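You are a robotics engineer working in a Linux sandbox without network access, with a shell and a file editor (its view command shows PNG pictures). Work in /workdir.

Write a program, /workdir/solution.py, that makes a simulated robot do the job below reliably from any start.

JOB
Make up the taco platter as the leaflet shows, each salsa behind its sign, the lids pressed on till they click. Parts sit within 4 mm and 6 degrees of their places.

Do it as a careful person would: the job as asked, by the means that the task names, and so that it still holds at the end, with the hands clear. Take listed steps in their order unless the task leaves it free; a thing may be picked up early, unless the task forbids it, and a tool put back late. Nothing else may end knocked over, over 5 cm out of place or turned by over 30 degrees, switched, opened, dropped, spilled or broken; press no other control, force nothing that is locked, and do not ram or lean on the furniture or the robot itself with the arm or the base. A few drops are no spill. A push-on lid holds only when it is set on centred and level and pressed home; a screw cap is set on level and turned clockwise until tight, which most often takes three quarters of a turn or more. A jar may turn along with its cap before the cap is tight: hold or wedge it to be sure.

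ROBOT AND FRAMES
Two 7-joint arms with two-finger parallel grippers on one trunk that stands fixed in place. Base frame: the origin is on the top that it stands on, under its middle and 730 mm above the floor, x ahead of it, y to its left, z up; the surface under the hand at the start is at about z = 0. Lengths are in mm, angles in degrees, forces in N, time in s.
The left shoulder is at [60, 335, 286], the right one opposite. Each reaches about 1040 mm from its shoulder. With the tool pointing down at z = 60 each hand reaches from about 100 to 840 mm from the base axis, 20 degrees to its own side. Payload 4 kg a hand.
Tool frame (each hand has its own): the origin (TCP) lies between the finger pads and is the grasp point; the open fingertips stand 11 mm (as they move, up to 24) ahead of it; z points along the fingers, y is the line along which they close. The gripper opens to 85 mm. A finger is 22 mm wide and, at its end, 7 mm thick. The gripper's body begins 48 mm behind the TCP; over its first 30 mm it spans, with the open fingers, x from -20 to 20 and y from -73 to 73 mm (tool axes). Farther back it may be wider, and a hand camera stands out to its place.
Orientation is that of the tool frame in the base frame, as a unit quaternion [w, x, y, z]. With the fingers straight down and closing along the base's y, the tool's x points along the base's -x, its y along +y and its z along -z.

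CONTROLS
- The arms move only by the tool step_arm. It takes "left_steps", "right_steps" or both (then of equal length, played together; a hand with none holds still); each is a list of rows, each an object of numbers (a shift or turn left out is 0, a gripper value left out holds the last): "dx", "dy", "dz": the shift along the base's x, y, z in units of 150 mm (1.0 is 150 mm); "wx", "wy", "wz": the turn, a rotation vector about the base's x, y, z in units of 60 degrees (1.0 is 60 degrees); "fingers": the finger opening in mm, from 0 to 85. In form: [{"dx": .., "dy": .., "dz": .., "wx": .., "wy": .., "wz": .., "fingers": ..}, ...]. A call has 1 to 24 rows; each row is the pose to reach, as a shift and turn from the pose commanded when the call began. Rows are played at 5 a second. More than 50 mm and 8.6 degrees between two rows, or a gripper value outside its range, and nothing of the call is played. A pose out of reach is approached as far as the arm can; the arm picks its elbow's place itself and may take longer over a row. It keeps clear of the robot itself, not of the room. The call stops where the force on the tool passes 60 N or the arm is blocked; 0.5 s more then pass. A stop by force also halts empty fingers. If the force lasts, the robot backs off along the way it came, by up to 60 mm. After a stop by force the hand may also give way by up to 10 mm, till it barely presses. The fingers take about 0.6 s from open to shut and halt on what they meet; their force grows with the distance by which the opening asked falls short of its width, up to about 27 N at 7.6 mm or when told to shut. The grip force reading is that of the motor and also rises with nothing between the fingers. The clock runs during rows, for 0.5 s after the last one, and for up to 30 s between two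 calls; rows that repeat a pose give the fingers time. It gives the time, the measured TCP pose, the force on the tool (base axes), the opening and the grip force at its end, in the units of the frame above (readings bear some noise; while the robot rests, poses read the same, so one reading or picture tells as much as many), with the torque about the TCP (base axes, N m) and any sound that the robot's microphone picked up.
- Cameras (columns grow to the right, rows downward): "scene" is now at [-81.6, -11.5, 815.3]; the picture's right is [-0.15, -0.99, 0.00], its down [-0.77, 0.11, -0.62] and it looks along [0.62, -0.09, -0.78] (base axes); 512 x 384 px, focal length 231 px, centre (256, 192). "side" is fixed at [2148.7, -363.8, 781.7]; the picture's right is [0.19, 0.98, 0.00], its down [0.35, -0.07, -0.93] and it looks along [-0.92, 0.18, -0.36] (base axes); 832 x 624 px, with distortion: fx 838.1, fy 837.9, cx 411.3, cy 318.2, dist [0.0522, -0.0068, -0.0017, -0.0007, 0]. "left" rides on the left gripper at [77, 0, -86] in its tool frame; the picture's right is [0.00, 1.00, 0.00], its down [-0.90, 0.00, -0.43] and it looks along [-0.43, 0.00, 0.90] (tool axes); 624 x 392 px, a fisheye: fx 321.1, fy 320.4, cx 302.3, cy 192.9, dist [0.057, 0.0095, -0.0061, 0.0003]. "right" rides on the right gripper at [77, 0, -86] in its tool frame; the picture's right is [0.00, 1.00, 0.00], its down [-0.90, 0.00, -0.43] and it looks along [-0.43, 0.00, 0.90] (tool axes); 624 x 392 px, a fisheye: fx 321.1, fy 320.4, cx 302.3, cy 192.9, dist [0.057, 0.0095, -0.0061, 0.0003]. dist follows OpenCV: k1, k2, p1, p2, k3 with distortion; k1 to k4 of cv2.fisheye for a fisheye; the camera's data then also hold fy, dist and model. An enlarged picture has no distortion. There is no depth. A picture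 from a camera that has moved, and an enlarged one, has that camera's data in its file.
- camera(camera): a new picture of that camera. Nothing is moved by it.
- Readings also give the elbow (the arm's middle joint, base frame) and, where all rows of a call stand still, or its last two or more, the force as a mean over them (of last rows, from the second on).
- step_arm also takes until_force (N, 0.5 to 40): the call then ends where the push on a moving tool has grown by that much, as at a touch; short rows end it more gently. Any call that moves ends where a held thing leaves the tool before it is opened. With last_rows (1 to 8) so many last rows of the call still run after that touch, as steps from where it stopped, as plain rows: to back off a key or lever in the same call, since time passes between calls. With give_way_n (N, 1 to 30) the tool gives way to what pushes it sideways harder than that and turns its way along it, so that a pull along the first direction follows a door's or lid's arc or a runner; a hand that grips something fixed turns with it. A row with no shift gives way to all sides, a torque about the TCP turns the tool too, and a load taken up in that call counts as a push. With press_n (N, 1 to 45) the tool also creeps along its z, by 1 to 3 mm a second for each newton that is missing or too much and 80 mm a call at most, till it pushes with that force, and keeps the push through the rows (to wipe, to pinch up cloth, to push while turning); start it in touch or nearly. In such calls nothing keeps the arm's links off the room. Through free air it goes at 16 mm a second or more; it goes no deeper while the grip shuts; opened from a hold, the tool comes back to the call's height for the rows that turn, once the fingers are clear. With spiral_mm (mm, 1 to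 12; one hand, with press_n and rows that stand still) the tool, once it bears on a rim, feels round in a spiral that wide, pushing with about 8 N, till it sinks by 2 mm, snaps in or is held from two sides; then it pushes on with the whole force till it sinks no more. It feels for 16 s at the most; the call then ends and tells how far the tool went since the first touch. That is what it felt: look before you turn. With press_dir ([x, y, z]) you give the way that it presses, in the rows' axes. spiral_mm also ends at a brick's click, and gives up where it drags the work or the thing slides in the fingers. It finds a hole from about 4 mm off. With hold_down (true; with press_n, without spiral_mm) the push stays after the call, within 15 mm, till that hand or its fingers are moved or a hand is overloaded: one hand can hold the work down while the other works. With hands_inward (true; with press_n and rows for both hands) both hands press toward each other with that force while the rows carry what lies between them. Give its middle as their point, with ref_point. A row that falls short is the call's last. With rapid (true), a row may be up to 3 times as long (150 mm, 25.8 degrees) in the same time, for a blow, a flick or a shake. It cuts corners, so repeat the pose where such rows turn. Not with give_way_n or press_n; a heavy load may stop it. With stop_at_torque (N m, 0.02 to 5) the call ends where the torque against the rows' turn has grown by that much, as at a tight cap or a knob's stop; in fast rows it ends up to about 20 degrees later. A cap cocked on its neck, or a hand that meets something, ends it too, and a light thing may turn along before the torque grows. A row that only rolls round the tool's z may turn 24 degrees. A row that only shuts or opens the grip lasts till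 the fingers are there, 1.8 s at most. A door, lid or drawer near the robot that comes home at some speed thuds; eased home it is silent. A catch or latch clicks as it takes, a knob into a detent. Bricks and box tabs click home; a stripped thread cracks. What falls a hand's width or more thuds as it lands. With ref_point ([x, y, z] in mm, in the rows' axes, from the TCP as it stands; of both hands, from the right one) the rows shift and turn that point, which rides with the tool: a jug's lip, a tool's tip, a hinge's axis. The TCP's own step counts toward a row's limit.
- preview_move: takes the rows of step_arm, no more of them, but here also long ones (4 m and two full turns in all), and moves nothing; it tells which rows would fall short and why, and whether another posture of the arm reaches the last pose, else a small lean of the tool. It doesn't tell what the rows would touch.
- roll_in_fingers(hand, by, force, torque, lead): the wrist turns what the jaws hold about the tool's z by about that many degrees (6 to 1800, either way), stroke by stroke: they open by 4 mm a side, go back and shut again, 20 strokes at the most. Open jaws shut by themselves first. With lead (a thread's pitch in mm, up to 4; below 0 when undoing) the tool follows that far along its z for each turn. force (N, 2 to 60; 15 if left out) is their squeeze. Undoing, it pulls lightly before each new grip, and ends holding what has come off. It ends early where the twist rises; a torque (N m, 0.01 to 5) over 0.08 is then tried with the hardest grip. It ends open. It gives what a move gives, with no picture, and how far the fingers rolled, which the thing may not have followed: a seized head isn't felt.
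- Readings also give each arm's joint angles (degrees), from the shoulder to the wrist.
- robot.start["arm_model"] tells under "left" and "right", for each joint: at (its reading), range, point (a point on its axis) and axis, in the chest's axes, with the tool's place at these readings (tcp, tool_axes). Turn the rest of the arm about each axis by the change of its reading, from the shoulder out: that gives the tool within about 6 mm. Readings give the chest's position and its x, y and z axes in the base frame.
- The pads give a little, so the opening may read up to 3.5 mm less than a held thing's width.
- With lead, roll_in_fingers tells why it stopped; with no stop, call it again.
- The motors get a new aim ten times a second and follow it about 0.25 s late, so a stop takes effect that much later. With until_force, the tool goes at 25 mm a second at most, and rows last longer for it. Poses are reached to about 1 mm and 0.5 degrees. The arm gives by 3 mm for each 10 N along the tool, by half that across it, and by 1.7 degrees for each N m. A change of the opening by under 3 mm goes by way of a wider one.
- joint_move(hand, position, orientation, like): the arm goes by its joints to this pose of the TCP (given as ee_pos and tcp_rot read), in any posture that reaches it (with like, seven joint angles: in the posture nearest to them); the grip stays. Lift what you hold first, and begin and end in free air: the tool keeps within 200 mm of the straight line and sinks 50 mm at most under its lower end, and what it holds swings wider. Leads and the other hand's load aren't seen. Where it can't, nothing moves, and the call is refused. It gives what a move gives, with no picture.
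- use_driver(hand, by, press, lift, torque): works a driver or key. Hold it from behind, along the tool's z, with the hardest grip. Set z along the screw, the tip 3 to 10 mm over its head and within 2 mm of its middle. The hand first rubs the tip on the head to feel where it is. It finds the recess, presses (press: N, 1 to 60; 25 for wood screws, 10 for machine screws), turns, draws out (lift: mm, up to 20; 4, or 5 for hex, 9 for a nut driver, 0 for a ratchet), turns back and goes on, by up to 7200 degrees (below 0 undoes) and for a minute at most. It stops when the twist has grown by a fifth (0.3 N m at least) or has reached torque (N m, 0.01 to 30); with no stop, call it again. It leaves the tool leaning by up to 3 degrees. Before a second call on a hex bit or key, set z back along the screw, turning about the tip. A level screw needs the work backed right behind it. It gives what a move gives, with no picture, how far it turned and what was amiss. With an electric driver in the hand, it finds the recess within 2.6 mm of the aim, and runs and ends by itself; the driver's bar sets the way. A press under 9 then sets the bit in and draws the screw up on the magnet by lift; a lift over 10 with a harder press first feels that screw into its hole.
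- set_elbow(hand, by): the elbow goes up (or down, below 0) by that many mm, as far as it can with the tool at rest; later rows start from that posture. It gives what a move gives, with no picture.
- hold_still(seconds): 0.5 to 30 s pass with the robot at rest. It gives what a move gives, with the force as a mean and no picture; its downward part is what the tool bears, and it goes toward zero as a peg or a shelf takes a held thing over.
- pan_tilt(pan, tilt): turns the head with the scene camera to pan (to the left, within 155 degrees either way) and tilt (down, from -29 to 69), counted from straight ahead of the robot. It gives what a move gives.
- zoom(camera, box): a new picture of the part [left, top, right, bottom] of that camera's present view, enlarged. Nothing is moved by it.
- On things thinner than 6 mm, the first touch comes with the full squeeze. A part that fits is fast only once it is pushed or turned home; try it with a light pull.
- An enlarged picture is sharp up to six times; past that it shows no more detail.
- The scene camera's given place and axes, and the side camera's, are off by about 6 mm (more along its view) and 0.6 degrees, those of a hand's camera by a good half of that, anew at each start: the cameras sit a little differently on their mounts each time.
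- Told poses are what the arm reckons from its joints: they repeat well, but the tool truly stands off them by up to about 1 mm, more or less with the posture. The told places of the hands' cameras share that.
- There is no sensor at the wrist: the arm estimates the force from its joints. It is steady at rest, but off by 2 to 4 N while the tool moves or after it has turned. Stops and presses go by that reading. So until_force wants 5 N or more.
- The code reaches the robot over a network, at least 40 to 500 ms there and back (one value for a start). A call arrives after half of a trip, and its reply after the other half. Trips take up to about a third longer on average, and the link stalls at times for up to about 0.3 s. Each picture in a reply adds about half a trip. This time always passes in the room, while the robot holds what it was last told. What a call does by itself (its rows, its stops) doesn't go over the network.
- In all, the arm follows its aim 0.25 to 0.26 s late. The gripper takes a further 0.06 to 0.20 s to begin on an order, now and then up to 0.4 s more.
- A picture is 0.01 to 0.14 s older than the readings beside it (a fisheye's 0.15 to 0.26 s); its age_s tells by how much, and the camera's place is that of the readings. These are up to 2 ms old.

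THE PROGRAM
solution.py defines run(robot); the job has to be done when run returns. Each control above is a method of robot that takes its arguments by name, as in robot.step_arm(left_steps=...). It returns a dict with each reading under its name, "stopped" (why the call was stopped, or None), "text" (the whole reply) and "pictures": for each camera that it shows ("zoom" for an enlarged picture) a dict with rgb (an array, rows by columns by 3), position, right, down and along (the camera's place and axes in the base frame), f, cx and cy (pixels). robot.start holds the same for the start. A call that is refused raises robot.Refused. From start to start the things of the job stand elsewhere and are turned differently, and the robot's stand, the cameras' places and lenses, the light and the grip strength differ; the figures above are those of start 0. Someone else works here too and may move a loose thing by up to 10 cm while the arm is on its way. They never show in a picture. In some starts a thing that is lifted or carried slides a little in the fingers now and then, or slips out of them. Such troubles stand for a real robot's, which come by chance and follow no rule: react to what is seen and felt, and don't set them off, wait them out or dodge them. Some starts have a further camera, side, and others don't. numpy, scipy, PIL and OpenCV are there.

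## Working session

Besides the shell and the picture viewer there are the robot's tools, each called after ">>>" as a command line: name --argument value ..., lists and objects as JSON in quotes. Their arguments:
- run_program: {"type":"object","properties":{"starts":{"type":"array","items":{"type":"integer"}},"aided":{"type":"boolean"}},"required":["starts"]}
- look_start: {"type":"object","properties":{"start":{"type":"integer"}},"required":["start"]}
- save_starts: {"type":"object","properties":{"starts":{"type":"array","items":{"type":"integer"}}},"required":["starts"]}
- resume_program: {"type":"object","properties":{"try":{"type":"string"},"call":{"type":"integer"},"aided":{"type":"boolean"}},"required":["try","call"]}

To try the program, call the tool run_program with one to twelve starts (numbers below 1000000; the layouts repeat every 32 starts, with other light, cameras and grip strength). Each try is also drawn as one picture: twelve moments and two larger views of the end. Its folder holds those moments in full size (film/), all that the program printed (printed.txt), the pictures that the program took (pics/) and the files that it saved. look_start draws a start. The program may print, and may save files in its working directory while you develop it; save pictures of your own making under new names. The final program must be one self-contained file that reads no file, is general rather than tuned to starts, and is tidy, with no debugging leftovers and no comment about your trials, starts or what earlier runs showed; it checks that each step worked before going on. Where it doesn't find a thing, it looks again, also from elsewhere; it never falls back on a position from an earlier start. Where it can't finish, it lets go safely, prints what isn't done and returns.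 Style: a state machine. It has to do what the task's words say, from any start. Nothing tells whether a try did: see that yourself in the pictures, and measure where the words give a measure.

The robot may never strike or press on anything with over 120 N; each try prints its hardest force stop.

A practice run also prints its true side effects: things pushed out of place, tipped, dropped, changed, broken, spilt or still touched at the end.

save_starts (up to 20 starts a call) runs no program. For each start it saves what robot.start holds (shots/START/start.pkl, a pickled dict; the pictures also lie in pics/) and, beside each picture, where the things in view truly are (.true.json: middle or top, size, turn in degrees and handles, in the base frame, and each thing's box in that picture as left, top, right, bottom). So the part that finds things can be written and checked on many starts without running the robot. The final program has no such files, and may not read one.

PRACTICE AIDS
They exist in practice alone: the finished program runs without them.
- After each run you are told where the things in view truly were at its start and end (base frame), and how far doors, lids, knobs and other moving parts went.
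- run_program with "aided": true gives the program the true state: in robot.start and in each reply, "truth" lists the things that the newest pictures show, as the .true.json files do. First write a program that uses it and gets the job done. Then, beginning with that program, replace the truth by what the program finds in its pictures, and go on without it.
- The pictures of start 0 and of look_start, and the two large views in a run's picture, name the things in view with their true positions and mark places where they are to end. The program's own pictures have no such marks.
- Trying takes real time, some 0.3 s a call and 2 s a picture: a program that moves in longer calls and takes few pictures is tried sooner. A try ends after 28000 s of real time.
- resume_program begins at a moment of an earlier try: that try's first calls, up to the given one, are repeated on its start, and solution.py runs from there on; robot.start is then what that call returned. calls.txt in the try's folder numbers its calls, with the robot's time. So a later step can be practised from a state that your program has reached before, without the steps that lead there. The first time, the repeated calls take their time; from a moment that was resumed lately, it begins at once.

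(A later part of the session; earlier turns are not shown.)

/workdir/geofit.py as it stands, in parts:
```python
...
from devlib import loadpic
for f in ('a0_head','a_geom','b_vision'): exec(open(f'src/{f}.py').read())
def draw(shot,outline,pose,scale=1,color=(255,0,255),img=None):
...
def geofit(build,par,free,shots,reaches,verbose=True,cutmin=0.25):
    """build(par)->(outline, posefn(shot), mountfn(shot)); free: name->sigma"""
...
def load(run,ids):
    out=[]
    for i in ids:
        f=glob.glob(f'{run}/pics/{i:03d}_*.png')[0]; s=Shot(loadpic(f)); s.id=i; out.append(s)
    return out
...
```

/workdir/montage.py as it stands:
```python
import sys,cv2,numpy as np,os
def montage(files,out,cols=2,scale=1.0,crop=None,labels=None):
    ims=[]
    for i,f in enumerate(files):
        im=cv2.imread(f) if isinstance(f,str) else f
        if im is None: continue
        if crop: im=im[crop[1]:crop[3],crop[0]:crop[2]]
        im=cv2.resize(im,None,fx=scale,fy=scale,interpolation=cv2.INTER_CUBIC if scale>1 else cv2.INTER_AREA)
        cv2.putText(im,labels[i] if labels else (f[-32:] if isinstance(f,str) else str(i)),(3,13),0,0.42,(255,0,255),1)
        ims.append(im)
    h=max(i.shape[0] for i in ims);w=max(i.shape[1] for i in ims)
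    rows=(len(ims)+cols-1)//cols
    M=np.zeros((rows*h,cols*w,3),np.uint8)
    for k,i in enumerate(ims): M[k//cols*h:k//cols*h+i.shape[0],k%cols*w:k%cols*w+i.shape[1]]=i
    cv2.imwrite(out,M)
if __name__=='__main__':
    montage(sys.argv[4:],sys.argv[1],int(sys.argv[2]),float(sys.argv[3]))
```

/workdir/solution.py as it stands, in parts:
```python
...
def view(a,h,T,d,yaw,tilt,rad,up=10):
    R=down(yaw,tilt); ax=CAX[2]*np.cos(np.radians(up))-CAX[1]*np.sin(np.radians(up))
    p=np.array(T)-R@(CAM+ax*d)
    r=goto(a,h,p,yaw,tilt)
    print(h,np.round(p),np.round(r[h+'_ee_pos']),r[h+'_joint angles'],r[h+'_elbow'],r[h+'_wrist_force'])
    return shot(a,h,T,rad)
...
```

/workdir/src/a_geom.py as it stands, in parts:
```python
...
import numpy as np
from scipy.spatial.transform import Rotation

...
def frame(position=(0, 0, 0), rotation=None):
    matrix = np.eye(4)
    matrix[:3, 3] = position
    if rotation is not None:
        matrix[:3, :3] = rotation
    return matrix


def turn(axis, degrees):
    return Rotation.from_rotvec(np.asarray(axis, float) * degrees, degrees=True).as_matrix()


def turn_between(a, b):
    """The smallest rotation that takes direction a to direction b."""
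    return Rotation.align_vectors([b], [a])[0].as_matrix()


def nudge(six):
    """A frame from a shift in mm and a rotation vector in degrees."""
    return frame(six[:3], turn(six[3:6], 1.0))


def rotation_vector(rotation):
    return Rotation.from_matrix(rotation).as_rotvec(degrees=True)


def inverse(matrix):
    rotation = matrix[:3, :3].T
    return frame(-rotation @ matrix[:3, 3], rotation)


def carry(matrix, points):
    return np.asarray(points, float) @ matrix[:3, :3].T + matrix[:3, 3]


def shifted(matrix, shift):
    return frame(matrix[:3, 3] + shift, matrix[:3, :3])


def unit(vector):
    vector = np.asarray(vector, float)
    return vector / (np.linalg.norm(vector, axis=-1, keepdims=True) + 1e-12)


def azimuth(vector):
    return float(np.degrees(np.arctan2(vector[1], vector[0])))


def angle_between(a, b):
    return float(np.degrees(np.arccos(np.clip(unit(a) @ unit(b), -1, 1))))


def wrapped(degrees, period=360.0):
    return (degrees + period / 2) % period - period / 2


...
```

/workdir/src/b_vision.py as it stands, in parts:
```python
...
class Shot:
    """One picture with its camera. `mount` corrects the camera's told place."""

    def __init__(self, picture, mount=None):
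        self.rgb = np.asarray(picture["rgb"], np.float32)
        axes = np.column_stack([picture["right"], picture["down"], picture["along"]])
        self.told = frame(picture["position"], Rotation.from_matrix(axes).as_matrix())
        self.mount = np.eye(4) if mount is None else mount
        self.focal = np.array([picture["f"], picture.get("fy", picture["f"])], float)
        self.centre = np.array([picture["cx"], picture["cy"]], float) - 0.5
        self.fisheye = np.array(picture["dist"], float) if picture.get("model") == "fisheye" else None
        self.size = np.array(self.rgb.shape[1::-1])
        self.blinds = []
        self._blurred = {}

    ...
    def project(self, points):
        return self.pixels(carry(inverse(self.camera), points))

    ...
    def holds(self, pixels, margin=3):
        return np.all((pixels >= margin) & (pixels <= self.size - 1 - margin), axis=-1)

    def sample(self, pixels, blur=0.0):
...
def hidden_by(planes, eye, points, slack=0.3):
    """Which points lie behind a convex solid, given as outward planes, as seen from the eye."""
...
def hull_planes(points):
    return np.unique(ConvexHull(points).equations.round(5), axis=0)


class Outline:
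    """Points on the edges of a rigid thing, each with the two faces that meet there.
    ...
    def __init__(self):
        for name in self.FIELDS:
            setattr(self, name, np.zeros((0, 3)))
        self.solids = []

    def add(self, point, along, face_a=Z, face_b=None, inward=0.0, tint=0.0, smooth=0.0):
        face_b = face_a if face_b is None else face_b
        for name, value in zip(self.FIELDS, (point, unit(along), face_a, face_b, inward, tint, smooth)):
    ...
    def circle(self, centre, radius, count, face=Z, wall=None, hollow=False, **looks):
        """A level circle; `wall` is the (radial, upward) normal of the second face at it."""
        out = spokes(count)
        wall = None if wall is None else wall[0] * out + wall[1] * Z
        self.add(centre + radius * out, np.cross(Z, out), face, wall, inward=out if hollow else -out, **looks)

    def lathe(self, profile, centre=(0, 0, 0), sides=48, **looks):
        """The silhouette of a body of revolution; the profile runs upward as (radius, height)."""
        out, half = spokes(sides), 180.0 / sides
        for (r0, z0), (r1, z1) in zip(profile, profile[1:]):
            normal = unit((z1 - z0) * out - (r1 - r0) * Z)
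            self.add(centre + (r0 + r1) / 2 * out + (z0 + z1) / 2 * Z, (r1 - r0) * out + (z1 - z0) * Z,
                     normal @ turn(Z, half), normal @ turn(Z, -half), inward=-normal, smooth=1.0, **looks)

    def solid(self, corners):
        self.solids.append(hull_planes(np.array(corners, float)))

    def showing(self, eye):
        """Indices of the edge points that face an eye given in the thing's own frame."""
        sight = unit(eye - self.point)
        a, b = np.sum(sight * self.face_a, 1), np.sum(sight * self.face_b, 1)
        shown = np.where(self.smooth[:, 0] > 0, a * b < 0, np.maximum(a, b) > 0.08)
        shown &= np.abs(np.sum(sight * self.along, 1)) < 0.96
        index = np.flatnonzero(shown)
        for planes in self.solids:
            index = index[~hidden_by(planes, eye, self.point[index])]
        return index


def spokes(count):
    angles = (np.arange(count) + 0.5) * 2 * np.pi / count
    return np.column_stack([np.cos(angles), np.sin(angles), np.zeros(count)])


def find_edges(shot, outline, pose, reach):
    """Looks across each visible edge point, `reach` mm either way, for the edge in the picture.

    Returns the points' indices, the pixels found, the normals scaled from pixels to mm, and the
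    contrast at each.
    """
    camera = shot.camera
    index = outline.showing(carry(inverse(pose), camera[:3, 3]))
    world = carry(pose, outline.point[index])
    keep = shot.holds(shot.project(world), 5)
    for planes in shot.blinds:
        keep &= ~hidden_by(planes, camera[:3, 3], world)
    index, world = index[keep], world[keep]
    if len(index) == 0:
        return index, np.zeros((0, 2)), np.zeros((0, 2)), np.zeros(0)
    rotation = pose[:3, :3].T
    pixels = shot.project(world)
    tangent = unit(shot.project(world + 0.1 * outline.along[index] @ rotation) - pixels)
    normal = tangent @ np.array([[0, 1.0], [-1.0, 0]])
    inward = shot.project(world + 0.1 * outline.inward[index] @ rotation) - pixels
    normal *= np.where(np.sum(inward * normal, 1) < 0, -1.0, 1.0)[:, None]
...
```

```bash
cd /workdir
cat > src/a0_head.py <<'E'
E
python - <<'E'
s=open('/workdir/src/a_geom.py').read()
s=s.replace("from scipy.spatial.transform import Rotation","from scipy.optimize import linear_sum_assignment\nfrom scipy.spatial import ConvexHull\nfrom scipy.spatial.transform import Rotation")
open('/workdir/src/a_geom.py','w').write(s)
s=open('/workdir/src/b_vision.py').read()
s=s.replace('''    def __init__(self, picture, mount=None):
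        self.rgb = np.asarray(picture["rgb"], np.float32)
''','''    def __init__(self, picture, mount=None, gains=1.0):
        self.rgb = np.asarray(picture["rgb"], np.float32) * np.float32(gains)
''')
s=s.replace('''        self.solids = []

    def add(''','''        self.solids = []
        self.patches = []

    def add(''')
s=s.replace('''    def showing(self, eye):''','''    def patch(self, points, face, colour):
        """Points of a face that should show in the named colour."""
        self.patches.append((np.array(points, float), np.array(face, float), colour))

    def showing(self, eye):''')
s+='''

def unblocked(shot, points):
    """Which points of the room are inside the picture and not behind anything known."""
    free = shot.holds(shot.project(points), 5)
    for planes in shot.blinds:
        free &= ~hidden_by(planes, shot.camera[:3, 3], points)
    return free


def fit(outline, shots, start, spread, reaches, axes=np.eye(3), mount_spread=None):
    """Refines a pose until the outline lies on the pictures' edges.

    `spread` is how far it may stray from `start`: three shifts and three turns along `axes`. With a
    `mount_spread` the camera mount that the shots share is refined as well.
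    """
    sigma = np.array(list(spread) + list(mount_spread or ()), float)
    first_mount = shots[0].mount.copy()

    def pose_of(values):
        return frame(start[:3, 3] + axes @ values[:3], turn(axes @ values[3:6], 1.0) @ start[:3, :3])

    def mount_of(values):
        return first_mount @ nudge(values[6:])

    def gaps(values, matches):
        pose, mount = pose_of(values), mount_of(values) if mount_spread else None
        parts = []
        for shot, (index, found, normal, _) in zip(shots, matches):
            camera = shot.camera if mount is None else shot.told @ mount
            parts.append(np.sum((shot.pixels(carry(inverse(camera) @ pose, outline.point[index])) - found) * normal, 1))
        return np.concatenate(parts)

    values = np.zeros(len(sigma))
    for reach in reaches:
        matches = [find_edges(shot, outline, pose_of(values), reach) for shot in shots]
        contrast = np.concatenate([match[3] for match in matches])
        if len(contrast) < 8:
            break
        gap = gaps(values, matches)
        slopes = np.column_stack([(gaps(values + 0.02 * unit_step, matches) - gap) / 0.02
                                  for unit_step in np.eye(len(sigma))])
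        cut = max(0.3, 0.4 * reach)
        change = np.zeros(len(sigma))
        for round_ in range(7):
            wide = cut * (2.0 if round_ < 2 else 1.0)
            weight = contrast ** 2 / (contrast ** 2 + 64) / (1 + ((gap + slopes @ change) / wide) ** 2) ** 2
            weight /= (2 * cut) ** 2
            change = -np.linalg.solve(slopes.T @ (slopes * weight[:, None]) + np.diag(sigma ** -2),
                                      slopes.T @ (weight * gap) + values / sigma ** 2)
        values = values + change
        if mount_spread:
            shots[0].mount[:] = mount_of(values)
    return pose_of(values)


def edge_support(outline, shots, pose):
    """The share of the visible edge points that lie on an edge in the pictures, and their number."""
    hits = []
    for shot in shots:
        index, found, normal, contrast = find_edges(shot, outline, pose, 1.5)
        gap = np.abs(np.sum((shot.project(carry(pose, outline.point[index])) - found) * normal, 1))
        tolerance = np.maximum(0.6, 1.1 * np.linalg.norm(normal, axis=1))
        hits.append(np.exp(-(gap / tolerance) ** 4) * contrast ** 2 / (contrast ** 2 + 36))
    hits = np.concatenate(hits)
    return (float(hits.mean()) if len(hits) else 0.0), len(hits)


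# Each colour as ranges of hue (degrees), saturation and value, with the mat's grey at 0.5.
COLOURS = {
    "red": ((-25, 15), (0.3, 1), (0.1, 3)),
    "orange": ((17, 45), (0.55, 1), (0.2, 3)),
    "green": ((77, 125), (0.35, 1), (0.1, 3)),
    "white": ((-180, 180), (0, 0.22), (0.58, 3)),
    "pale": ((-180, 180), (0, 0.3), (0.25, 3)),
    "black": ((-180, 180), (0, 0.3), (0, 0.42)),
    "wood": ((10, 32), (0.2, 0.8), (0.2, 0.85)),
    "lime": ((56, 77), (0.25, 0.75), (0.35, 3)),
    "shell": ((28, 60), (0.14, 0.6), (0.25, 3)),
    "filling": ((-20, 125), (0.25, 1), (0, 3)),
}


def has_colour(rgb, name):
    hsv = cv2.cvtColor(np.float32(rgb).reshape(1, -1, 3) / 255, cv2.COLOR_RGB2HSV)[0]
    hsv[:, 0] = wrapped(hsv[:, 0])
    low, high = np.array(COLOURS[name]).T
    return np.all((hsv >= low) & (hsv <= high), axis=1).reshape(np.shape(rgb)[:-1])


def colour_support(outline, shots, pose):
    """The share of the visible patch points that have their colour; 1 where none is in sight."""
    hits = []
    for shot in shots:
        eye = carry(inverse(pose), shot.camera[:3, 3])
        for points, face, colour in outline.patches:
            world = carry(pose, points[unit(eye - points) @ face > 0.15])
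            world = world[unblocked(shot, world)] if len(world) else world
            if len(world):
                hits.extend(has_colour(shot.sample(shot.project(world), 1.0), colour))
    return float(np.mean(hits)) if hits else 1.0


class Plan:
    """A picture redrawn from straight above on a level, for searching it with an outline."""
    CELL = 3
    BINS = 16

    def __init__(self, shot, low, high, level):
        self.low, self.level, self.eye = np.array(low, float), level, shot.camera[:3, 3]
        self.cells = np.maximum(np.ceil((np.array(high) - low) / self.CELL).astype(int), 2)
        x, y = np.meshgrid(*(self.low[k] + np.arange(self.cells[k] * self.CELL) - 1 for k in (0, 1)), indexing="ij")
        pixels = shot.project(np.stack([x, y, np.full_like(x, level)], -1))
        fineness = shot.focal[0] / (self.eye[2] - level)
        self.rgb = cv2.GaussianBlur(shot.sample(pixels, 0.4 * fineness), (0, 0), 0.8)
        self.seen = shot.holds(pixels)
        self._strength, self._lifted = {}, {}

    def strength(self, tint):
        """For each direction of an edge's normal, how clearly each cell holds such an edge."""
        if tint not in self._strength:
            grey = self.rgb @ np.float32(tint if any(tint) else (1 / 3, 1 / 3, 1 / 3))
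            gx, gy = (cv2.Sobel(grey, cv2.CV_32F, k, 1 - k) / 8 for k in (0, 1))
            size = np.hypot(gx, gy) + 1e-6
            weight = self.seen * size / (size + 3.0)
            maps = []
            for direction in spokes(self.BINS) @ turn(Z, 180 / self.BINS):
                match = (gx * np.float32(direction[0]) + gy * np.float32(direction[1])) / size
                match = np.maximum(match, 0) if any(tint) else np.abs(match)
                spread = cv2.dilate(cv2.pow(match, 8) * weight, np.ones((4, 4), np.uint8))
                maps.append(cv2.resize(spread, tuple(self.cells[::-1]), interpolation=cv2.INTER_AREA))
            maps = np.array(maps)
            self._strength[tint] = maps - 0.6 * np.roll(maps, self.BINS // 4, axis=0)
        return self._strength[tint]

    def lifted(self, tint, direction, rise, pad):
        """One map of `strength` for edges that stand `rise` mm above the level."""
        key = (tint, direction, rise, pad)
        if key not in self._lifted:
            scale = (self.eye[2] - self.level) / (self.eye[2] - self.level - rise)
            nadir = ((self.eye[:2] - self.low) / self.CELL)[::-1]
            warp = np.column_stack([scale * np.eye(2), nadir * (1 - scale) - pad * scale])
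            self._lifted[key] = cv2.warpAffine(self.strength(tint)[direction], warp, tuple(self.cells[::-1] + 2 * pad),
                                               flags=cv2.INTER_LINEAR | cv2.WARP_INVERSE_MAP)
        return self._lifted[key]

    def search(self, outline, attitudes, count, apart):
        """The likeliest places of an outline in any of the attitudes (frames that rest on z = 0)."""
        pad = int(np.linalg.norm(outline.point, axis=1).max() / self.CELL) + 12
        best = np.full(self.cells, -1.0, np.float32)
        choice = np.zeros(self.cells, int)
        for number, attitude in enumerate(attitudes):
            index = outline.showing(carry(inverse(attitude), 2000 * Z))
            index = index[np.linspace(0, len(index) - 1, min(len(index), 110)).astype(int)]
            points = carry(attitude, outline.point[index])
            normals = np.cross(Z, outline.along[index] @ attitude[:3, :3].T)
            normals[np.sum(normals * (outline.inward[index] @ attitude[:3, :3].T), 1) < 0] *= -1
            bins = np.round(np.arctan2(normals[:, 1], normals[:, 0]) * self.BINS / (2 * np.pi)).astype(int) % self.BINS
            total = np.zeros(self.cells, np.float32)
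            for point, direction, tint in zip(points, bins, outline.tint[index]):
                i, j = np.round(point[:2] / self.CELL).astype(int) + pad
                lifted = self.lifted(tuple(tint), direction, 8 * round(point[2] / 8), pad)
                total += lifted[i:i + self.cells[0], j:j + self.cells[1]]
            total /= len(index)
            choice[total > best] = number
            best = np.maximum(best, total)
        places = []
        for _ in range(count):
            cell = np.array(np.unravel_index(np.argmax(best), best.shape))
            if best[tuple(cell)] < 0.08:
                break
            places.append(shifted(attitudes[choice[tuple(cell)]], np.r_[self.low + cell * self.CELL, self.level]))
            cv2.circle(best, (int(cell[1]), int(cell[0])), int(apart / self.CELL), -1.0, -1)
        return places
'''
s=s.replace('''    keep = shot.holds(shot.project(world), 5)
    for planes in shot.blinds:
        keep &= ~hidden_by(planes, camera[:3, 3], world)
''','''    keep = unblocked(shot, world)
''')
open('/workdir/src/b_vision.py','w').write(s)
E
cat > src/c_parts.py <<'E'


# ---------------------------------------------------------------- the parts of the kit

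MAT_TOP, BOARD_TOP = 12.0, 28.0
SALSAS = ("red", "green", "orange", "white")
STATIONS = (-111.0, -37.0, 37.0, 111.0)
RACK_AT, RAIL_AT = (-48.0, -42.0), (52.0, 0.0)
RACK_PINS, RAIL_PINS, PIN_HEIGHT = 113.0, 150.0, 16.0
VALLEYS = (-66.5, 0.0, 66.5)
RINGS = ((-80.0, 128.0), (-18.0, 128.0))
SLOT_X, SLOT_HEIGHT = 99.0, 11.0
LID_SEAT = 32.0

BRIGHT, DARK = np.full(3, 1 / 3), np.full(3, -1 / 3)
TINTS = {"red": (1, -0.6, -0.4), "green": (0, 1, -1), "orange": (0.8, 0, -0.8), "white": BRIGHT}


def box_corners(x, y, z):
    return np.array([[a, b, c] for a in x for b in y for c in z], float)


def drum_corners(profile, centre=(0, 0, 0)):
    return np.vstack([spokes(16) * radius * 1.01 + height * Z + centre for radius, height in profile])


def disc_points(radius, height):
    return np.vstack([spokes(12) * radius, spokes(6) * radius / 2]) + height * Z


def board_outline():
    """The origin is the middle of the board's top; x runs toward the sign slots."""
    shape = Outline()
    steel, wood = (-0.5, 0, 1), (1, 0, -1)
    for x, y in RINGS:
        shape.circle((x, y, 7), 25.0, 36, tint=steel)
        shape.circle((x, y, 7), 20.2, 36, hollow=True, tint=steel)
    for (x, y), half in ((RACK_AT, RACK_PINS), (RAIL_AT, RAIL_PINS)):
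        for side in (-1, 1):
            shape.circle((x, y + side * half, PIN_HEIGHT), 2.46, 20, tint=Z)
    for side in (-1, 1):
        shape.line((side * 109.6, -165, -2.2), (side * 109.6, 165, -2.2), 30, 0.2 * Z - side * X, inward=-side * X, tint=wood)
        shape.line((-105, side * 169.6, -2.2), (105, side * 169.6, -2.2), 24, 0.2 * Z - side * Y, inward=-side * Y, tint=wood)
        for y in STATIONS:
            x = SLOT_X + side * 2.27
            shape.line((x, y - 25, SLOT_HEIGHT), (x, y + 25, SLOT_HEIGHT), 12, inward=side * X, tint=X)
            x = SLOT_X + side * 6.13
            shape.line((x, y - 25, SLOT_HEIGHT), (x, y + 25, SLOT_HEIGHT), 8, side * X, inward=-side * X, tint=X)
            end = y + side * 26.3
            shape.line((SLOT_X - 1.8, end, SLOT_HEIGHT), (SLOT_X + 1.8, end, SLOT_HEIGHT), 4, inward=side * Y, tint=X)
    for y in STATIONS:
        shape.solid(box_corners((SLOT_X - 6, SLOT_X + 6), (y - 30, y + 30), (0, SLOT_HEIGHT - 0.5)))
    return shape


def leaflet_outline():
    """The origin is the middle of the card's lower edge; x is the way that it faces, z runs up it."""
    shape = Outline()
    for side in (-1, 1):
        shape.line((0, side * 210, 5), (0, side * 210, 290), 24, X, inward=-side * Y, tint=BRIGHT)
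    shape.line((0, -205, 0), (0, 205, 0), 36, X, inward=Z, tint=BRIGHT)
    (y0, y1), (z0, z1) = PLAN_VIEW
    for y, side in ((y0, 1), (y1, -1)):
        shape.line((0, y, z0), (0, y, z1), 12, X, inward=side * Y, tint=DARK)
    for z, side in ((z0, 1), (z1, -1)):
        shape.line((0, y0, z), (0, y1, z), 16, X, inward=side * Z, tint=DARK)
    return shape


# The leaflet's drawing "from above": its extent in y and z, and the middles of its four cups.
PLAN_VIEW = ((52.0, 153.0), (12.0, 78.0))
DRAWN_CUPS = [(0.0, 102.5 + 0.297 * y, 29.5) for y in STATIONS]
LEAFLET_LEAN = 30.0


class Kind:
    """What all things of one kind share. The origin is the middle of the underside.

    They are gripped along their y, `width` across, about `grip_at`, with no finger below `floor`.
    """
    name, colour, round = "", None, False
    width, grip_at, floor, squeeze = 0.0, (0, 0, 0), 0.0, 10.0
    most_lean, least_support = 30.0, 0.45

    def __init__(self):
        self.outline = Outline()
        self.hulls = self.build(self.outline)
        self.planes = [hull_planes(hull) for hull in self.hulls]
        self.corners = np.vstack(self.hulls)
        self.middle = (self.corners.min(0) + self.corners.max(0)) / 2
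        self.radius = float(np.linalg.norm(self.corners - self.middle, axis=1).max())
        self.height = float(self.corners[:, 2].max())

    def build(self, shape):
        """Fills in the outline and returns the corners of the convex pieces."""
        raise NotImplementedError

    def tilts(self):
        """The ways in which it may rest, apart from turns about the vertical."""
        return [np.eye(3)]

    def attitudes(self):
        step = min(20.0, np.degrees(6.0 / self.radius))
        found = []
        for tilt in self.tilts():
            upright = abs(tilt[2, 2]) > 0.999
            for yaw in [0.0] if upright and self.round else np.arange(0, 180 if upright else 360, step):
                rotation = turn(Z, yaw) @ tilt
                middle = rotation @ self.middle
                found.append(frame((-middle[0], -middle[1], -(self.corners @ rotation[2]).min()), rotation))
        return found


class Rack(Kind):
    name, width, grip_at, floor = "rack", 31.0, (0, 33.2, 14), 8.0
    most_lean, least_support = 18.0, 0.35

    def build(self, shape):
        hulls = [box_corners((-40, 40), (-123, 123), (0, 3))]
        for side in (-1, 1):
            shape.line((side * 39.8, -123, 2.8), (side * 39.8, 123, 2.8), 40, Z, side * X)
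            shape.line((-40, side * 123, 2.8), (40, side * 123, 2.8), 14, Z, side * Y)
            shape.circle((0, side * RACK_PINS, 2.8), 5.0, 20, hollow=True, tint=BRIGHT)
            for tops, feet in (((21.7, 44.6), (14.5, 52.0)), ((88.4, 102.1), (80.8, 102.6))):
                section = [(side * y, z) for ys, z in ((tops, 30.6), (feet, 2.8)) for y in ys]
                hulls.append(np.array([(x, y, z) for x in (-39.2, 39.2) for y, z in section]))
                shape.solid(hulls[-1])
                for top, foot, way in zip(tops, feet, (-side, side)):
                    flank = unit((0, way * 28, abs(top - foot)))
                    shape.line((-39, side * top, 30.6), (39, side * top, 30.6), 10, Z, flank)
                    shape.line((-39, side * foot, 2.8), (39, side * foot, 2.8), 10, flank)
                    for end in (-1, 1):
                        shape.line((end * 39.2, side * top, 30.6), (end * 39.2, side * foot, 2.8), 3, end * X, flank)
                for end in (-1, 1):
                    shape.line((end * 39.2, side * tops[0], 30.6), (end * 39.2, side * tops[1], 30.6), 4, Z, end * X)
                shape.patch([(x, side * np.mean(tops), 31) for x in (-25, 0, 25)], Z, "pale")
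        return hulls

    def tilts(self):
        return [np.eye(3), turn(Y, 9)]


class Rail(Kind):
    name, width, grip_at, floor = "rail", 30.0, (0, 0, 2), 2.0
    most_lean = 22.0

    def build(self, shape):
        for side in (-1, 1):
            shape.line((side * 29.9, -162, 14.2), (side * 29.9, 162, 14.2), 44, Z, inward=-side * X, tint=DARK)
            shape.line((-30, side * 162, 14.2), (30, side * 162, 14.2), 12, Z, inward=-side * Y, tint=DARK)
            shape.line((side * 29.9, -162, 0), (side * 29.9, 162, 0), 44, side * X, inward=Z, tint=DARK)
            shape.circle((0, side * RAIL_PINS, 14.2), 4.65, 16, hollow=True, tint=BRIGHT)
            shape.patch([(x, side * y, 14) for x in (-20, 20) for y in (0, 74, 140)], Z, "black")
        for y in STATIONS:
            shape.circle((0, y, 14.2), 24.6, 32)
        return [box_corners((-30, 30), (-162, 162), (0, 14))]


class Taco(Kind):
    name, width, grip_at, floor, squeeze = "taco", 43.5, (0, 0, 35), 32.5, 6.0
    most_lean, least_support = 20.0, 0.4

    def build(self, shape):
        angles = np.radians(np.linspace(10, 170, 36))
        x, z = 59.8 * np.cos(angles), 4.2 + 46.7 * np.sin(angles) ** 1.21
        half, rim = 11.4 + 0.21 * z, unit(np.column_stack([x / 60, 0 * x, z / 45 + 0.3]))
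        hull = [box_corners((-61.5, 61.5), (-11.4, 11.4), (0,))]
        for side in (-1, 1):
            wall = unit((0, side, -0.21))
            outer, inner = (np.column_stack([x, side * (half - inset), z]) for inset in (0, 2.1))
            shape.add(outer, np.gradient(outer, axis=0), rim, wall, inward=-side * Y - 0.5 * rim, tint=(0.5, 0.5, 0))
            shape.add(inner, np.gradient(inner, axis=0), rim, inward=side * Y, tint=(0.5, 0.5, 0))
            shape.line((side * 61.8, -9, 2.3), (side * 61.8, 9, 2.3), 5, inward=-side * X)
            shape.line((-58, side * 11.6, 1), (58, side * 11.6, 1), 20, unit((0, side, -0.5)), inward=Z, tint=(1, 0, -1))
            shape.patch(outer[6:-6:3] - side * Y, Z, "shell")
            shape.patch([(a, side * (11.4 + 0.21 * c), c) for a in (-30, -15, 0, 15, 30) for c in (15, 24, 33)], wall, "shell")
            hull.append(outer[::5])
        shape.patch([(a, b, 38) for a in (-30, -15, 0, 15, 30) for b in (-5, 5)], Z, "filling")
        return [np.vstack(hull + [[(0, -22, 51), (0, 22, 51)]])]

    def tilts(self):
        return [np.eye(3), turn(X, 78)]


class Lime(Kind):
    name, round, width, grip_at, floor = "lime", True, 46.0, (0, 0, 11), 9.0
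    most_lean = 30.0

    def build(self, shape):
        shape.circle((0, 0, 24.2), 21.5, 40, tint=(0.5, 0, 0.5))
        shape.circle((0, 0, 24.2), 18.7, 40, hollow=True, tint=Z)
        shape.circle((0, 0, 24.0), 23.1, 40, Z, tint=(0, 1, -1))
        shape.patch(disc_points(14, 24), Z, "lime")
        return [drum_corners([(6, 0), (17, 7), (22, 16), (23, 24)])]

    def tilts(self):
        return [np.eye(3), turn(X, 22), turn(X, 42)]


class Cup(Kind):
    name, round, width, grip_at, floor = "cup", True, 54.0, (0, 0, 24), 18.0
    most_lean, least_support = 40.0, 0.4

    def __init__(self, colour):
        self.colour = colour
        super().__init__()

    def build(self, shape):
        tint = TINTS[self.colour]
        shape.circle((0, 0, 32.7), 25.7, 64, tint=tint)
        shape.circle((0, 0, 42), 26.5, 20, Z, (1, 0))
        shape.circle((0, 0, 0), 21.8, 28, 0 * Z, (1, -0.1))
        shape.lathe([(21.8, 0), (22.8, 8), (23.8, 16), (24.8, 24), (25.8, 32)])
        shape.patch(disc_points(19, 32.7), Z, self.colour)
        return [drum_corners([(22, 0), (27, 42)])]

    def tilts(self):
        return [np.eye(3), turn(X, 20), turn(X, 83)]


class Lid(Kind):
    name, round, width, grip_at, floor = "lid", True, 58.0, (0, 0, 1.2), 1.2
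    most_lean, least_support = 36.0, 0.55

    def build(self, shape):
        shape.circle((0, 0, 11.8), 24.9, 48, hollow=True, tint=BRIGHT)
        shape.circle((0, 0, 11.4), 29.0, 48, tint=BRIGHT)
        shape.patch(spokes(20) * 26.7 + 11.8 * Z, Z, "white")
        return [drum_corners([(29, 0), (29, 12)])]


class Sign(Kind):
    name, width, grip_at, floor = "sign", 50.0, (0, 0, 27), 16.0
    most_lean = 42.0

    def __init__(self, colour):
        self.colour = colour
        super().__init__()

    def build(self, shape):
        tint = TINTS[self.colour]
        for side in (-1, 1):
            x, face = side * 1.5, side * X
            shape.line((x, -25, 44), (x, 25, 44), 20, Z, face)
            shape.line((x, -25, 0), (x, 25, 0), 20, face, inward=Z, tint=tint)
            for end in (-1, 1):
                shape.line((x, end * 25, 0), (x, end * 25, 44), 16, face, end * Y)
            shape.line((-1.5, side * 25, 44), (1.5, side * 25, 44), 3, inward=-side * Y, tint=tint)
            shape.patch([(x, y, 39) for y in (-18, -6, 6, 18)], face, "pale" if self.colour == "white" else self.colour)
        shape.patch([(0, y, 44) for y in (-15, -5, 5, 15)], Z, self.colour)
        return [box_corners((-1.5, 1.5), (-25, 25), (0, 44))]


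BOARD, LEAFLET = board_outline(), leaflet_outline()
RACK, RAIL, TACO, LIME, LID = Rack(), Rail(), Taco(), Lime(), Lid()
CUPS = {colour: Cup(colour) for colour in SALSAS}
SIGNS = {colour: Sign(colour) for colour in SALSAS}
E
cat > src/d_arm.py <<'E'


# ---------------------------------------------------------------- arms and hand cameras

UPPER_ARM, FOREARM, WRIST_TO_TCP = 420.8, 314.4, 309.5
DOWN = np.diag([1.0, -1.0, -1.0])


class Setback(Exception):
    """A step did not go as planned; the robot is safe and may try again."""


def tip_depth(opening):
    """How far the fingertips stand ahead of the TCP at an opening."""
    return 11.0 + np.sqrt(57.5 ** 2 - (opening / 2 - 5.5) ** 2) - 44.0


def aimed(yaw, lean=0.0):
    """The tool pointing down with its camera toward `yaw`, its fingers leaning that way by `lean`."""
    return turn(Z, yaw) @ turn(Y, -lean) @ DOWN


def lean_and_yaw(rotation):
    lean = turn_between(-Z, rotation[:, 2])
    return rotation_vector(lean), azimuth(lean.T @ rotation[:, 0])


def finger_hulls(opening, margin=0.0):
    """The corners of both fingers in the tool frame, as two convex pieces each."""
    tip, hulls = tip_depth(opening), []
    pad = [(0, tip, 11), (7.5, tip, 11), (8.5, tip - 17, 11), (14, tip - 20, 12), (15, tip - 38, 14), (0, tip - 38, 11)]
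    link = [(2, tip - 38, 20), (16, tip - 36, 20), (31, tip - 47, 14), (31, tip - 58, 14), (0, tip - 52, 20)]
    for side in (-1, 1):
        for section in (pad, link):
            corners = np.array([(end * half, side * (opening / 2 + y), z) for y, z, half in section for end in (-1, 1)])
            hulls.append(corners + margin * np.sign(corners - corners.mean(0)))
    return hulls


def gripper_balls(opening):
    """Balls (x, y, z, radius) in the tool frame that stand for the fingers, hand, camera and wrist."""
    tip = tip_depth(opening)
    section = [(1, 1, 1), (6.5, 1, 1), (4, 9, 4), (5, 16, 4), (9, 24, 5), (9, 33, 6), (22, 50, 8)]
    balls = [(x * (11 - radius + 4 * (back > 30)), side * (opening / 2 + y), tip - back, radius)
             for y, back, radius in section for x in (-1, 0, 1) for side in (-1, 1)]
    balls += [(0, y, z, 20) for y in (-53, -20, 20, 53) for z in (-68, -90)]
    balls += [(0, 0, z, 46) for z in (-112, -150, -190, -230, -270, -310)]
    balls += [(x, y, -104, 20) for x in (50, 82) for y in (-28, 0, 28)]
    return np.array(balls, float)


class Rig:
    """The robot with its latest readings."""

    def __init__(self, robot):
        self.robot = robot
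        self.readings = dict(robot.start)
        self.hands = {side: Hand(self, side) for side in ("left", "right")}

    def call(self, control, **arguments):
        reply = getattr(self.robot, control)(**arguments)
        self.readings.update(reply)
        return reply


class Hand:
    """One arm with its gripper and its camera."""

    def __init__(self, rig, side):
        self.rig, self.side = rig, side
        self.outward = 1.0 if side == "left" else -1.0
        start = rig.robot.start
        self.shoulder = np.array(start["chest position"]) + start["arm_model"][side]["point"][1]
        self.lens = Shot(start["pictures"][side])
        self.camera_in_tool = inverse(self.tool) @ self.lens.told
        self.mount = np.eye(4)
        self.gains = np.ones(3)

    def reading(self, name):
        return self.rig.readings[f"{self.side}_{name}"]

    @property
    def tool(self):
        w, x, y, z = self.reading("tcp_rot")
        return frame(self.reading("ee_pos"), Rotation.from_quat([x, y, z, w]).as_matrix())

    @property
    def opening(self):
        return float(self.reading("width"))

    @property
    def force(self):
        return np.array(self.reading("wrist_force"), float)

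    # -- posture

    def joints_at(self, tool):
        """The elbow and the wrist for a tool pose, with the elbow as high as it goes."""
        wrist = tool[:3, 3] - WRIST_TO_TCP * tool[:3, 2]
        line = wrist - self.shoulder
        span = np.clip(np.linalg.norm(line), 120.0, UPPER_ARM + FOREARM - 0.1)
        along = (UPPER_ARM ** 2 - FOREARM ** 2 + span ** 2) / (2 * span)
        up = unit(Z - unit(line) * unit(line)[2])
        return self.shoulder + unit(line) * along + up * np.sqrt(max(UPPER_ARM ** 2 - along ** 2, 0)), wrist

    def bearing(self, tool):
        return azimuth(tool[:3, 3] - WRIST_TO_TCP * tool[:3, 2] - self.shoulder)

    def twist(self, tool):
        """The tool's yaw from the way that the arm points; the last joint ends near 180 either way."""
        return wrapped(lean_and_yaw(tool[:3, :3])[1] - self.bearing(tool))

    def strain(self, tool):
        """Zero for an easy posture, above 1 for one that the arm cannot be trusted to take."""
        elbow, wrist = self.joints_at(tool)
        span = np.linalg.norm(wrist - self.shoulder)
        bend = angle_between(wrist - elbow, tool[:3, 2])
        return max(0.0, (span - 672) / 42, (300 - span) / 48, (bend - 98) / 14, (abs(self.twist(tool)) - 125) / 43)

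    def arm_balls(self, tool):
        elbow, wrist = self.joints_at(tool)
        links = [np.linspace(self.shoulder, elbow, 5)[2:], np.linspace(elbow, wrist, 7)[1:]]
        return np.column_stack([np.vstack(links), np.full(9, 58.0)])

    def lift_elbow(self):
        if self.joints_at(self.tool)[0][2] - self.reading("elbow")[2] > 22:
            self.rig.call("set_elbow", hand=self.side, by=150)

    # -- moving

    def between(self, start, goal, pace=40.0, swing=7.5, twist=None):
        """Poses from after `start` to `goal`; the yaw goes the way round that the last joint allows."""
        (lean_a, yaw_a), (lean_b, yaw_b) = lean_and_yaw(start[:3, :3]), lean_and_yaw(goal[:3, :3])
        twist = self.twist(start) if twist is None else twist
        yaw = self.twist(goal) - twist + wrapped(self.bearing(goal) - self.bearing(start))
        if abs(wrapped(yaw_b - yaw_a)) < 6:
            yaw = wrapped(yaw_b - yaw_a)
        shift = goal[:3, 3] - start[:3, 3]
        count = int(max(np.linalg.norm(shift) / pace, (abs(yaw) + np.linalg.norm(lean_b - lean_a)) / swing)) + 1
        return [frame(start[:3, 3] + t * shift, turn(lean_a + t * (lean_b - lean_a), 1.0) @ aimed(yaw_a + t * yaw))
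                for t in np.arange(1, count + 1) / count]

    def through(self, waypoints, pace=40.0):
        """Poses from where the tool is, through the waypoints."""
        poses = [self.tool]
        joint = -self.outward * self.reading("joint angles")[6]
        twist = joint + wrapped(self.twist(self.tool) - joint)
        for goal in waypoints:
            start = poses[-1]
            poses += self.between(start, goal, pace, twist=twist)
            same_yaw = abs(wrapped(self.twist(goal) - twist)) < 6
            twist = twist + wrapped(self.twist(goal) - twist) if same_yaw else self.twist(goal)
        return poses[1:]

    def play(self, poses, fingers=None, rest=1, **options):
        """Plays poses as rows; returns the last reply, which tells of any stop."""
        poses = list(poses) + [poses[-1]] * rest
        origin = self.tool
        while True:
            batch, poses = poses[:22], poses[22:]
            rows = []
            for pose in batch:
                step = np.r_[(pose[:3, 3] - origin[:3, 3]) / 150, rotation_vector(pose[:3, :3] @ origin[:3, :3].T) / 60]
                rows.append(dict(zip(("dx", "dy", "dz", "wx", "wy", "wz"), map(float, step))))
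                if fingers is not None:
                    rows[-1]["fingers"] = float(np.clip(fingers, 0, 85))
            reply = self.rig.call("step_arm", **{f"{self.side}_steps": rows}, **options)
            if reply["stopped"] or not poses:
                return reply
            origin = batch[-1]

    def move(self, *waypoints, fingers=None, pace=40.0, rest=1):
        reply = self.play(self.through(waypoints, pace), fingers, rest)
        if reply["stopped"]:
            raise Setback(f"the {self.side} arm was stopped: {reply['stopped']}")

    def set_fingers(self, opening):
        return self.play([self.tool], opening, rest=0)

    # -- seeing

    def viewpoint(self, target, distance, yaw, lean=0.0, above=9.0):
        """The tool pose from which the camera sees a point `above` degrees over the picture's middle."""
        rotation = aimed(yaw, lean)
        sight = self.camera_in_tool[:3, :3] @ turn(X, above) @ Z
        return frame(target - rotation @ (self.camera_in_tool[:3, 3] + distance * sight), rotation)

    def look(self, points=None):
        """A picture: enlarged to hold the points, or the camera's whole view."""
        if points is None:
            picture = self.rig.call("camera", camera=self.side)["pictures"][self.side]
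        else:
            pixels = self.lens.pixels(carry(inverse(self.tool @ self.camera_in_tool @ self.mount), points))
            low = np.clip(pixels.min(0) - 3, 0, self.lens.size - 40)
            high = np.clip(pixels.max(0) + 3, low + 40, self.lens.size)
            picture = self.rig.call("zoom", camera=self.side, box=[int(v) for v in np.r_[low, high]])["pictures"]["zoom"]
        shot = Shot(picture, self.mount, self.gains)
        shot.tool = self.tool
        shot.blinds = [hull_planes(carry(self.tool, hull)) for hull in finger_hulls(self.opening, 2.0)]
        return shot
E
cat > build.py <<'E'
import sys,glob
mods=sys.argv[1:] or sorted(glob.glob('src/[a-z]_*.py'))
out=''.join(open(f).read() for f in sorted(glob.glob('src/[a-z]_*.py')))
for f in sys.argv[1:]: out+='\n\n'+open(f).read()
open('solution.py','w').write(out)
compile(out,'solution.py','exec'); print(len(out.splitlines()),'lines')
E
python - <<'E'
s=open('/workdir/geofit.py').read()
s=s.replace("for f in ('a0_head','a_geom','b_vision'): exec(open(f'src/{f}.py').read())","for f in sorted(glob.glob('/workdir/src/[a-z]_*.py')): exec(compile(open(f).read(),f,'exec'))")
open('/workdir/geofit.py','w').write(s)
E
rm src/a0_head.py
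cat > g6.py <<'E'
from geofit import *
from devlib import truth
import time
# leaflet drawing geometry
s=load('runs/004_start1',[5])[0]; S=load('runs/003_start1',[5])[0]
T=frame([405.6,-2.6,3],turn(Y,-30.5))
ys=np.arange(-220,220,.5); zs=np.arange(130,-10,-.5); Yg,Zg=np.meshgrid(ys,zs)
ims=[sh.sample(sh.project(carry(T,np.stack([0*Yg,Yg,Zg],-1)))).astype(np.uint8)[:,:,::-1] for sh in (S,load('runs/004_start1',[4])[0])]
im=np.vstack(ims).copy()
for y in range(-200,201,50): cv2.line(im,(2*(y+220),0),(2*(y+220),8),(255,0,255)); cv2.line(im,(2*(y+220),270),(2*(y+220),290),(255,0,255))
for c in DRAWN_CUPS+[(0,y,z) for y in PLAN_VIEW[0] for z in PLAN_VIEW[1]]:
    for o in (0,280): cv2.circle(im,(int(2*(c[1]+220)),int(2*(130-c[2]))+o),2,(255,255,0),-1)
cv2.imwrite('view/a.png',im)
E
python g6.py
```

```text
(no output)
```

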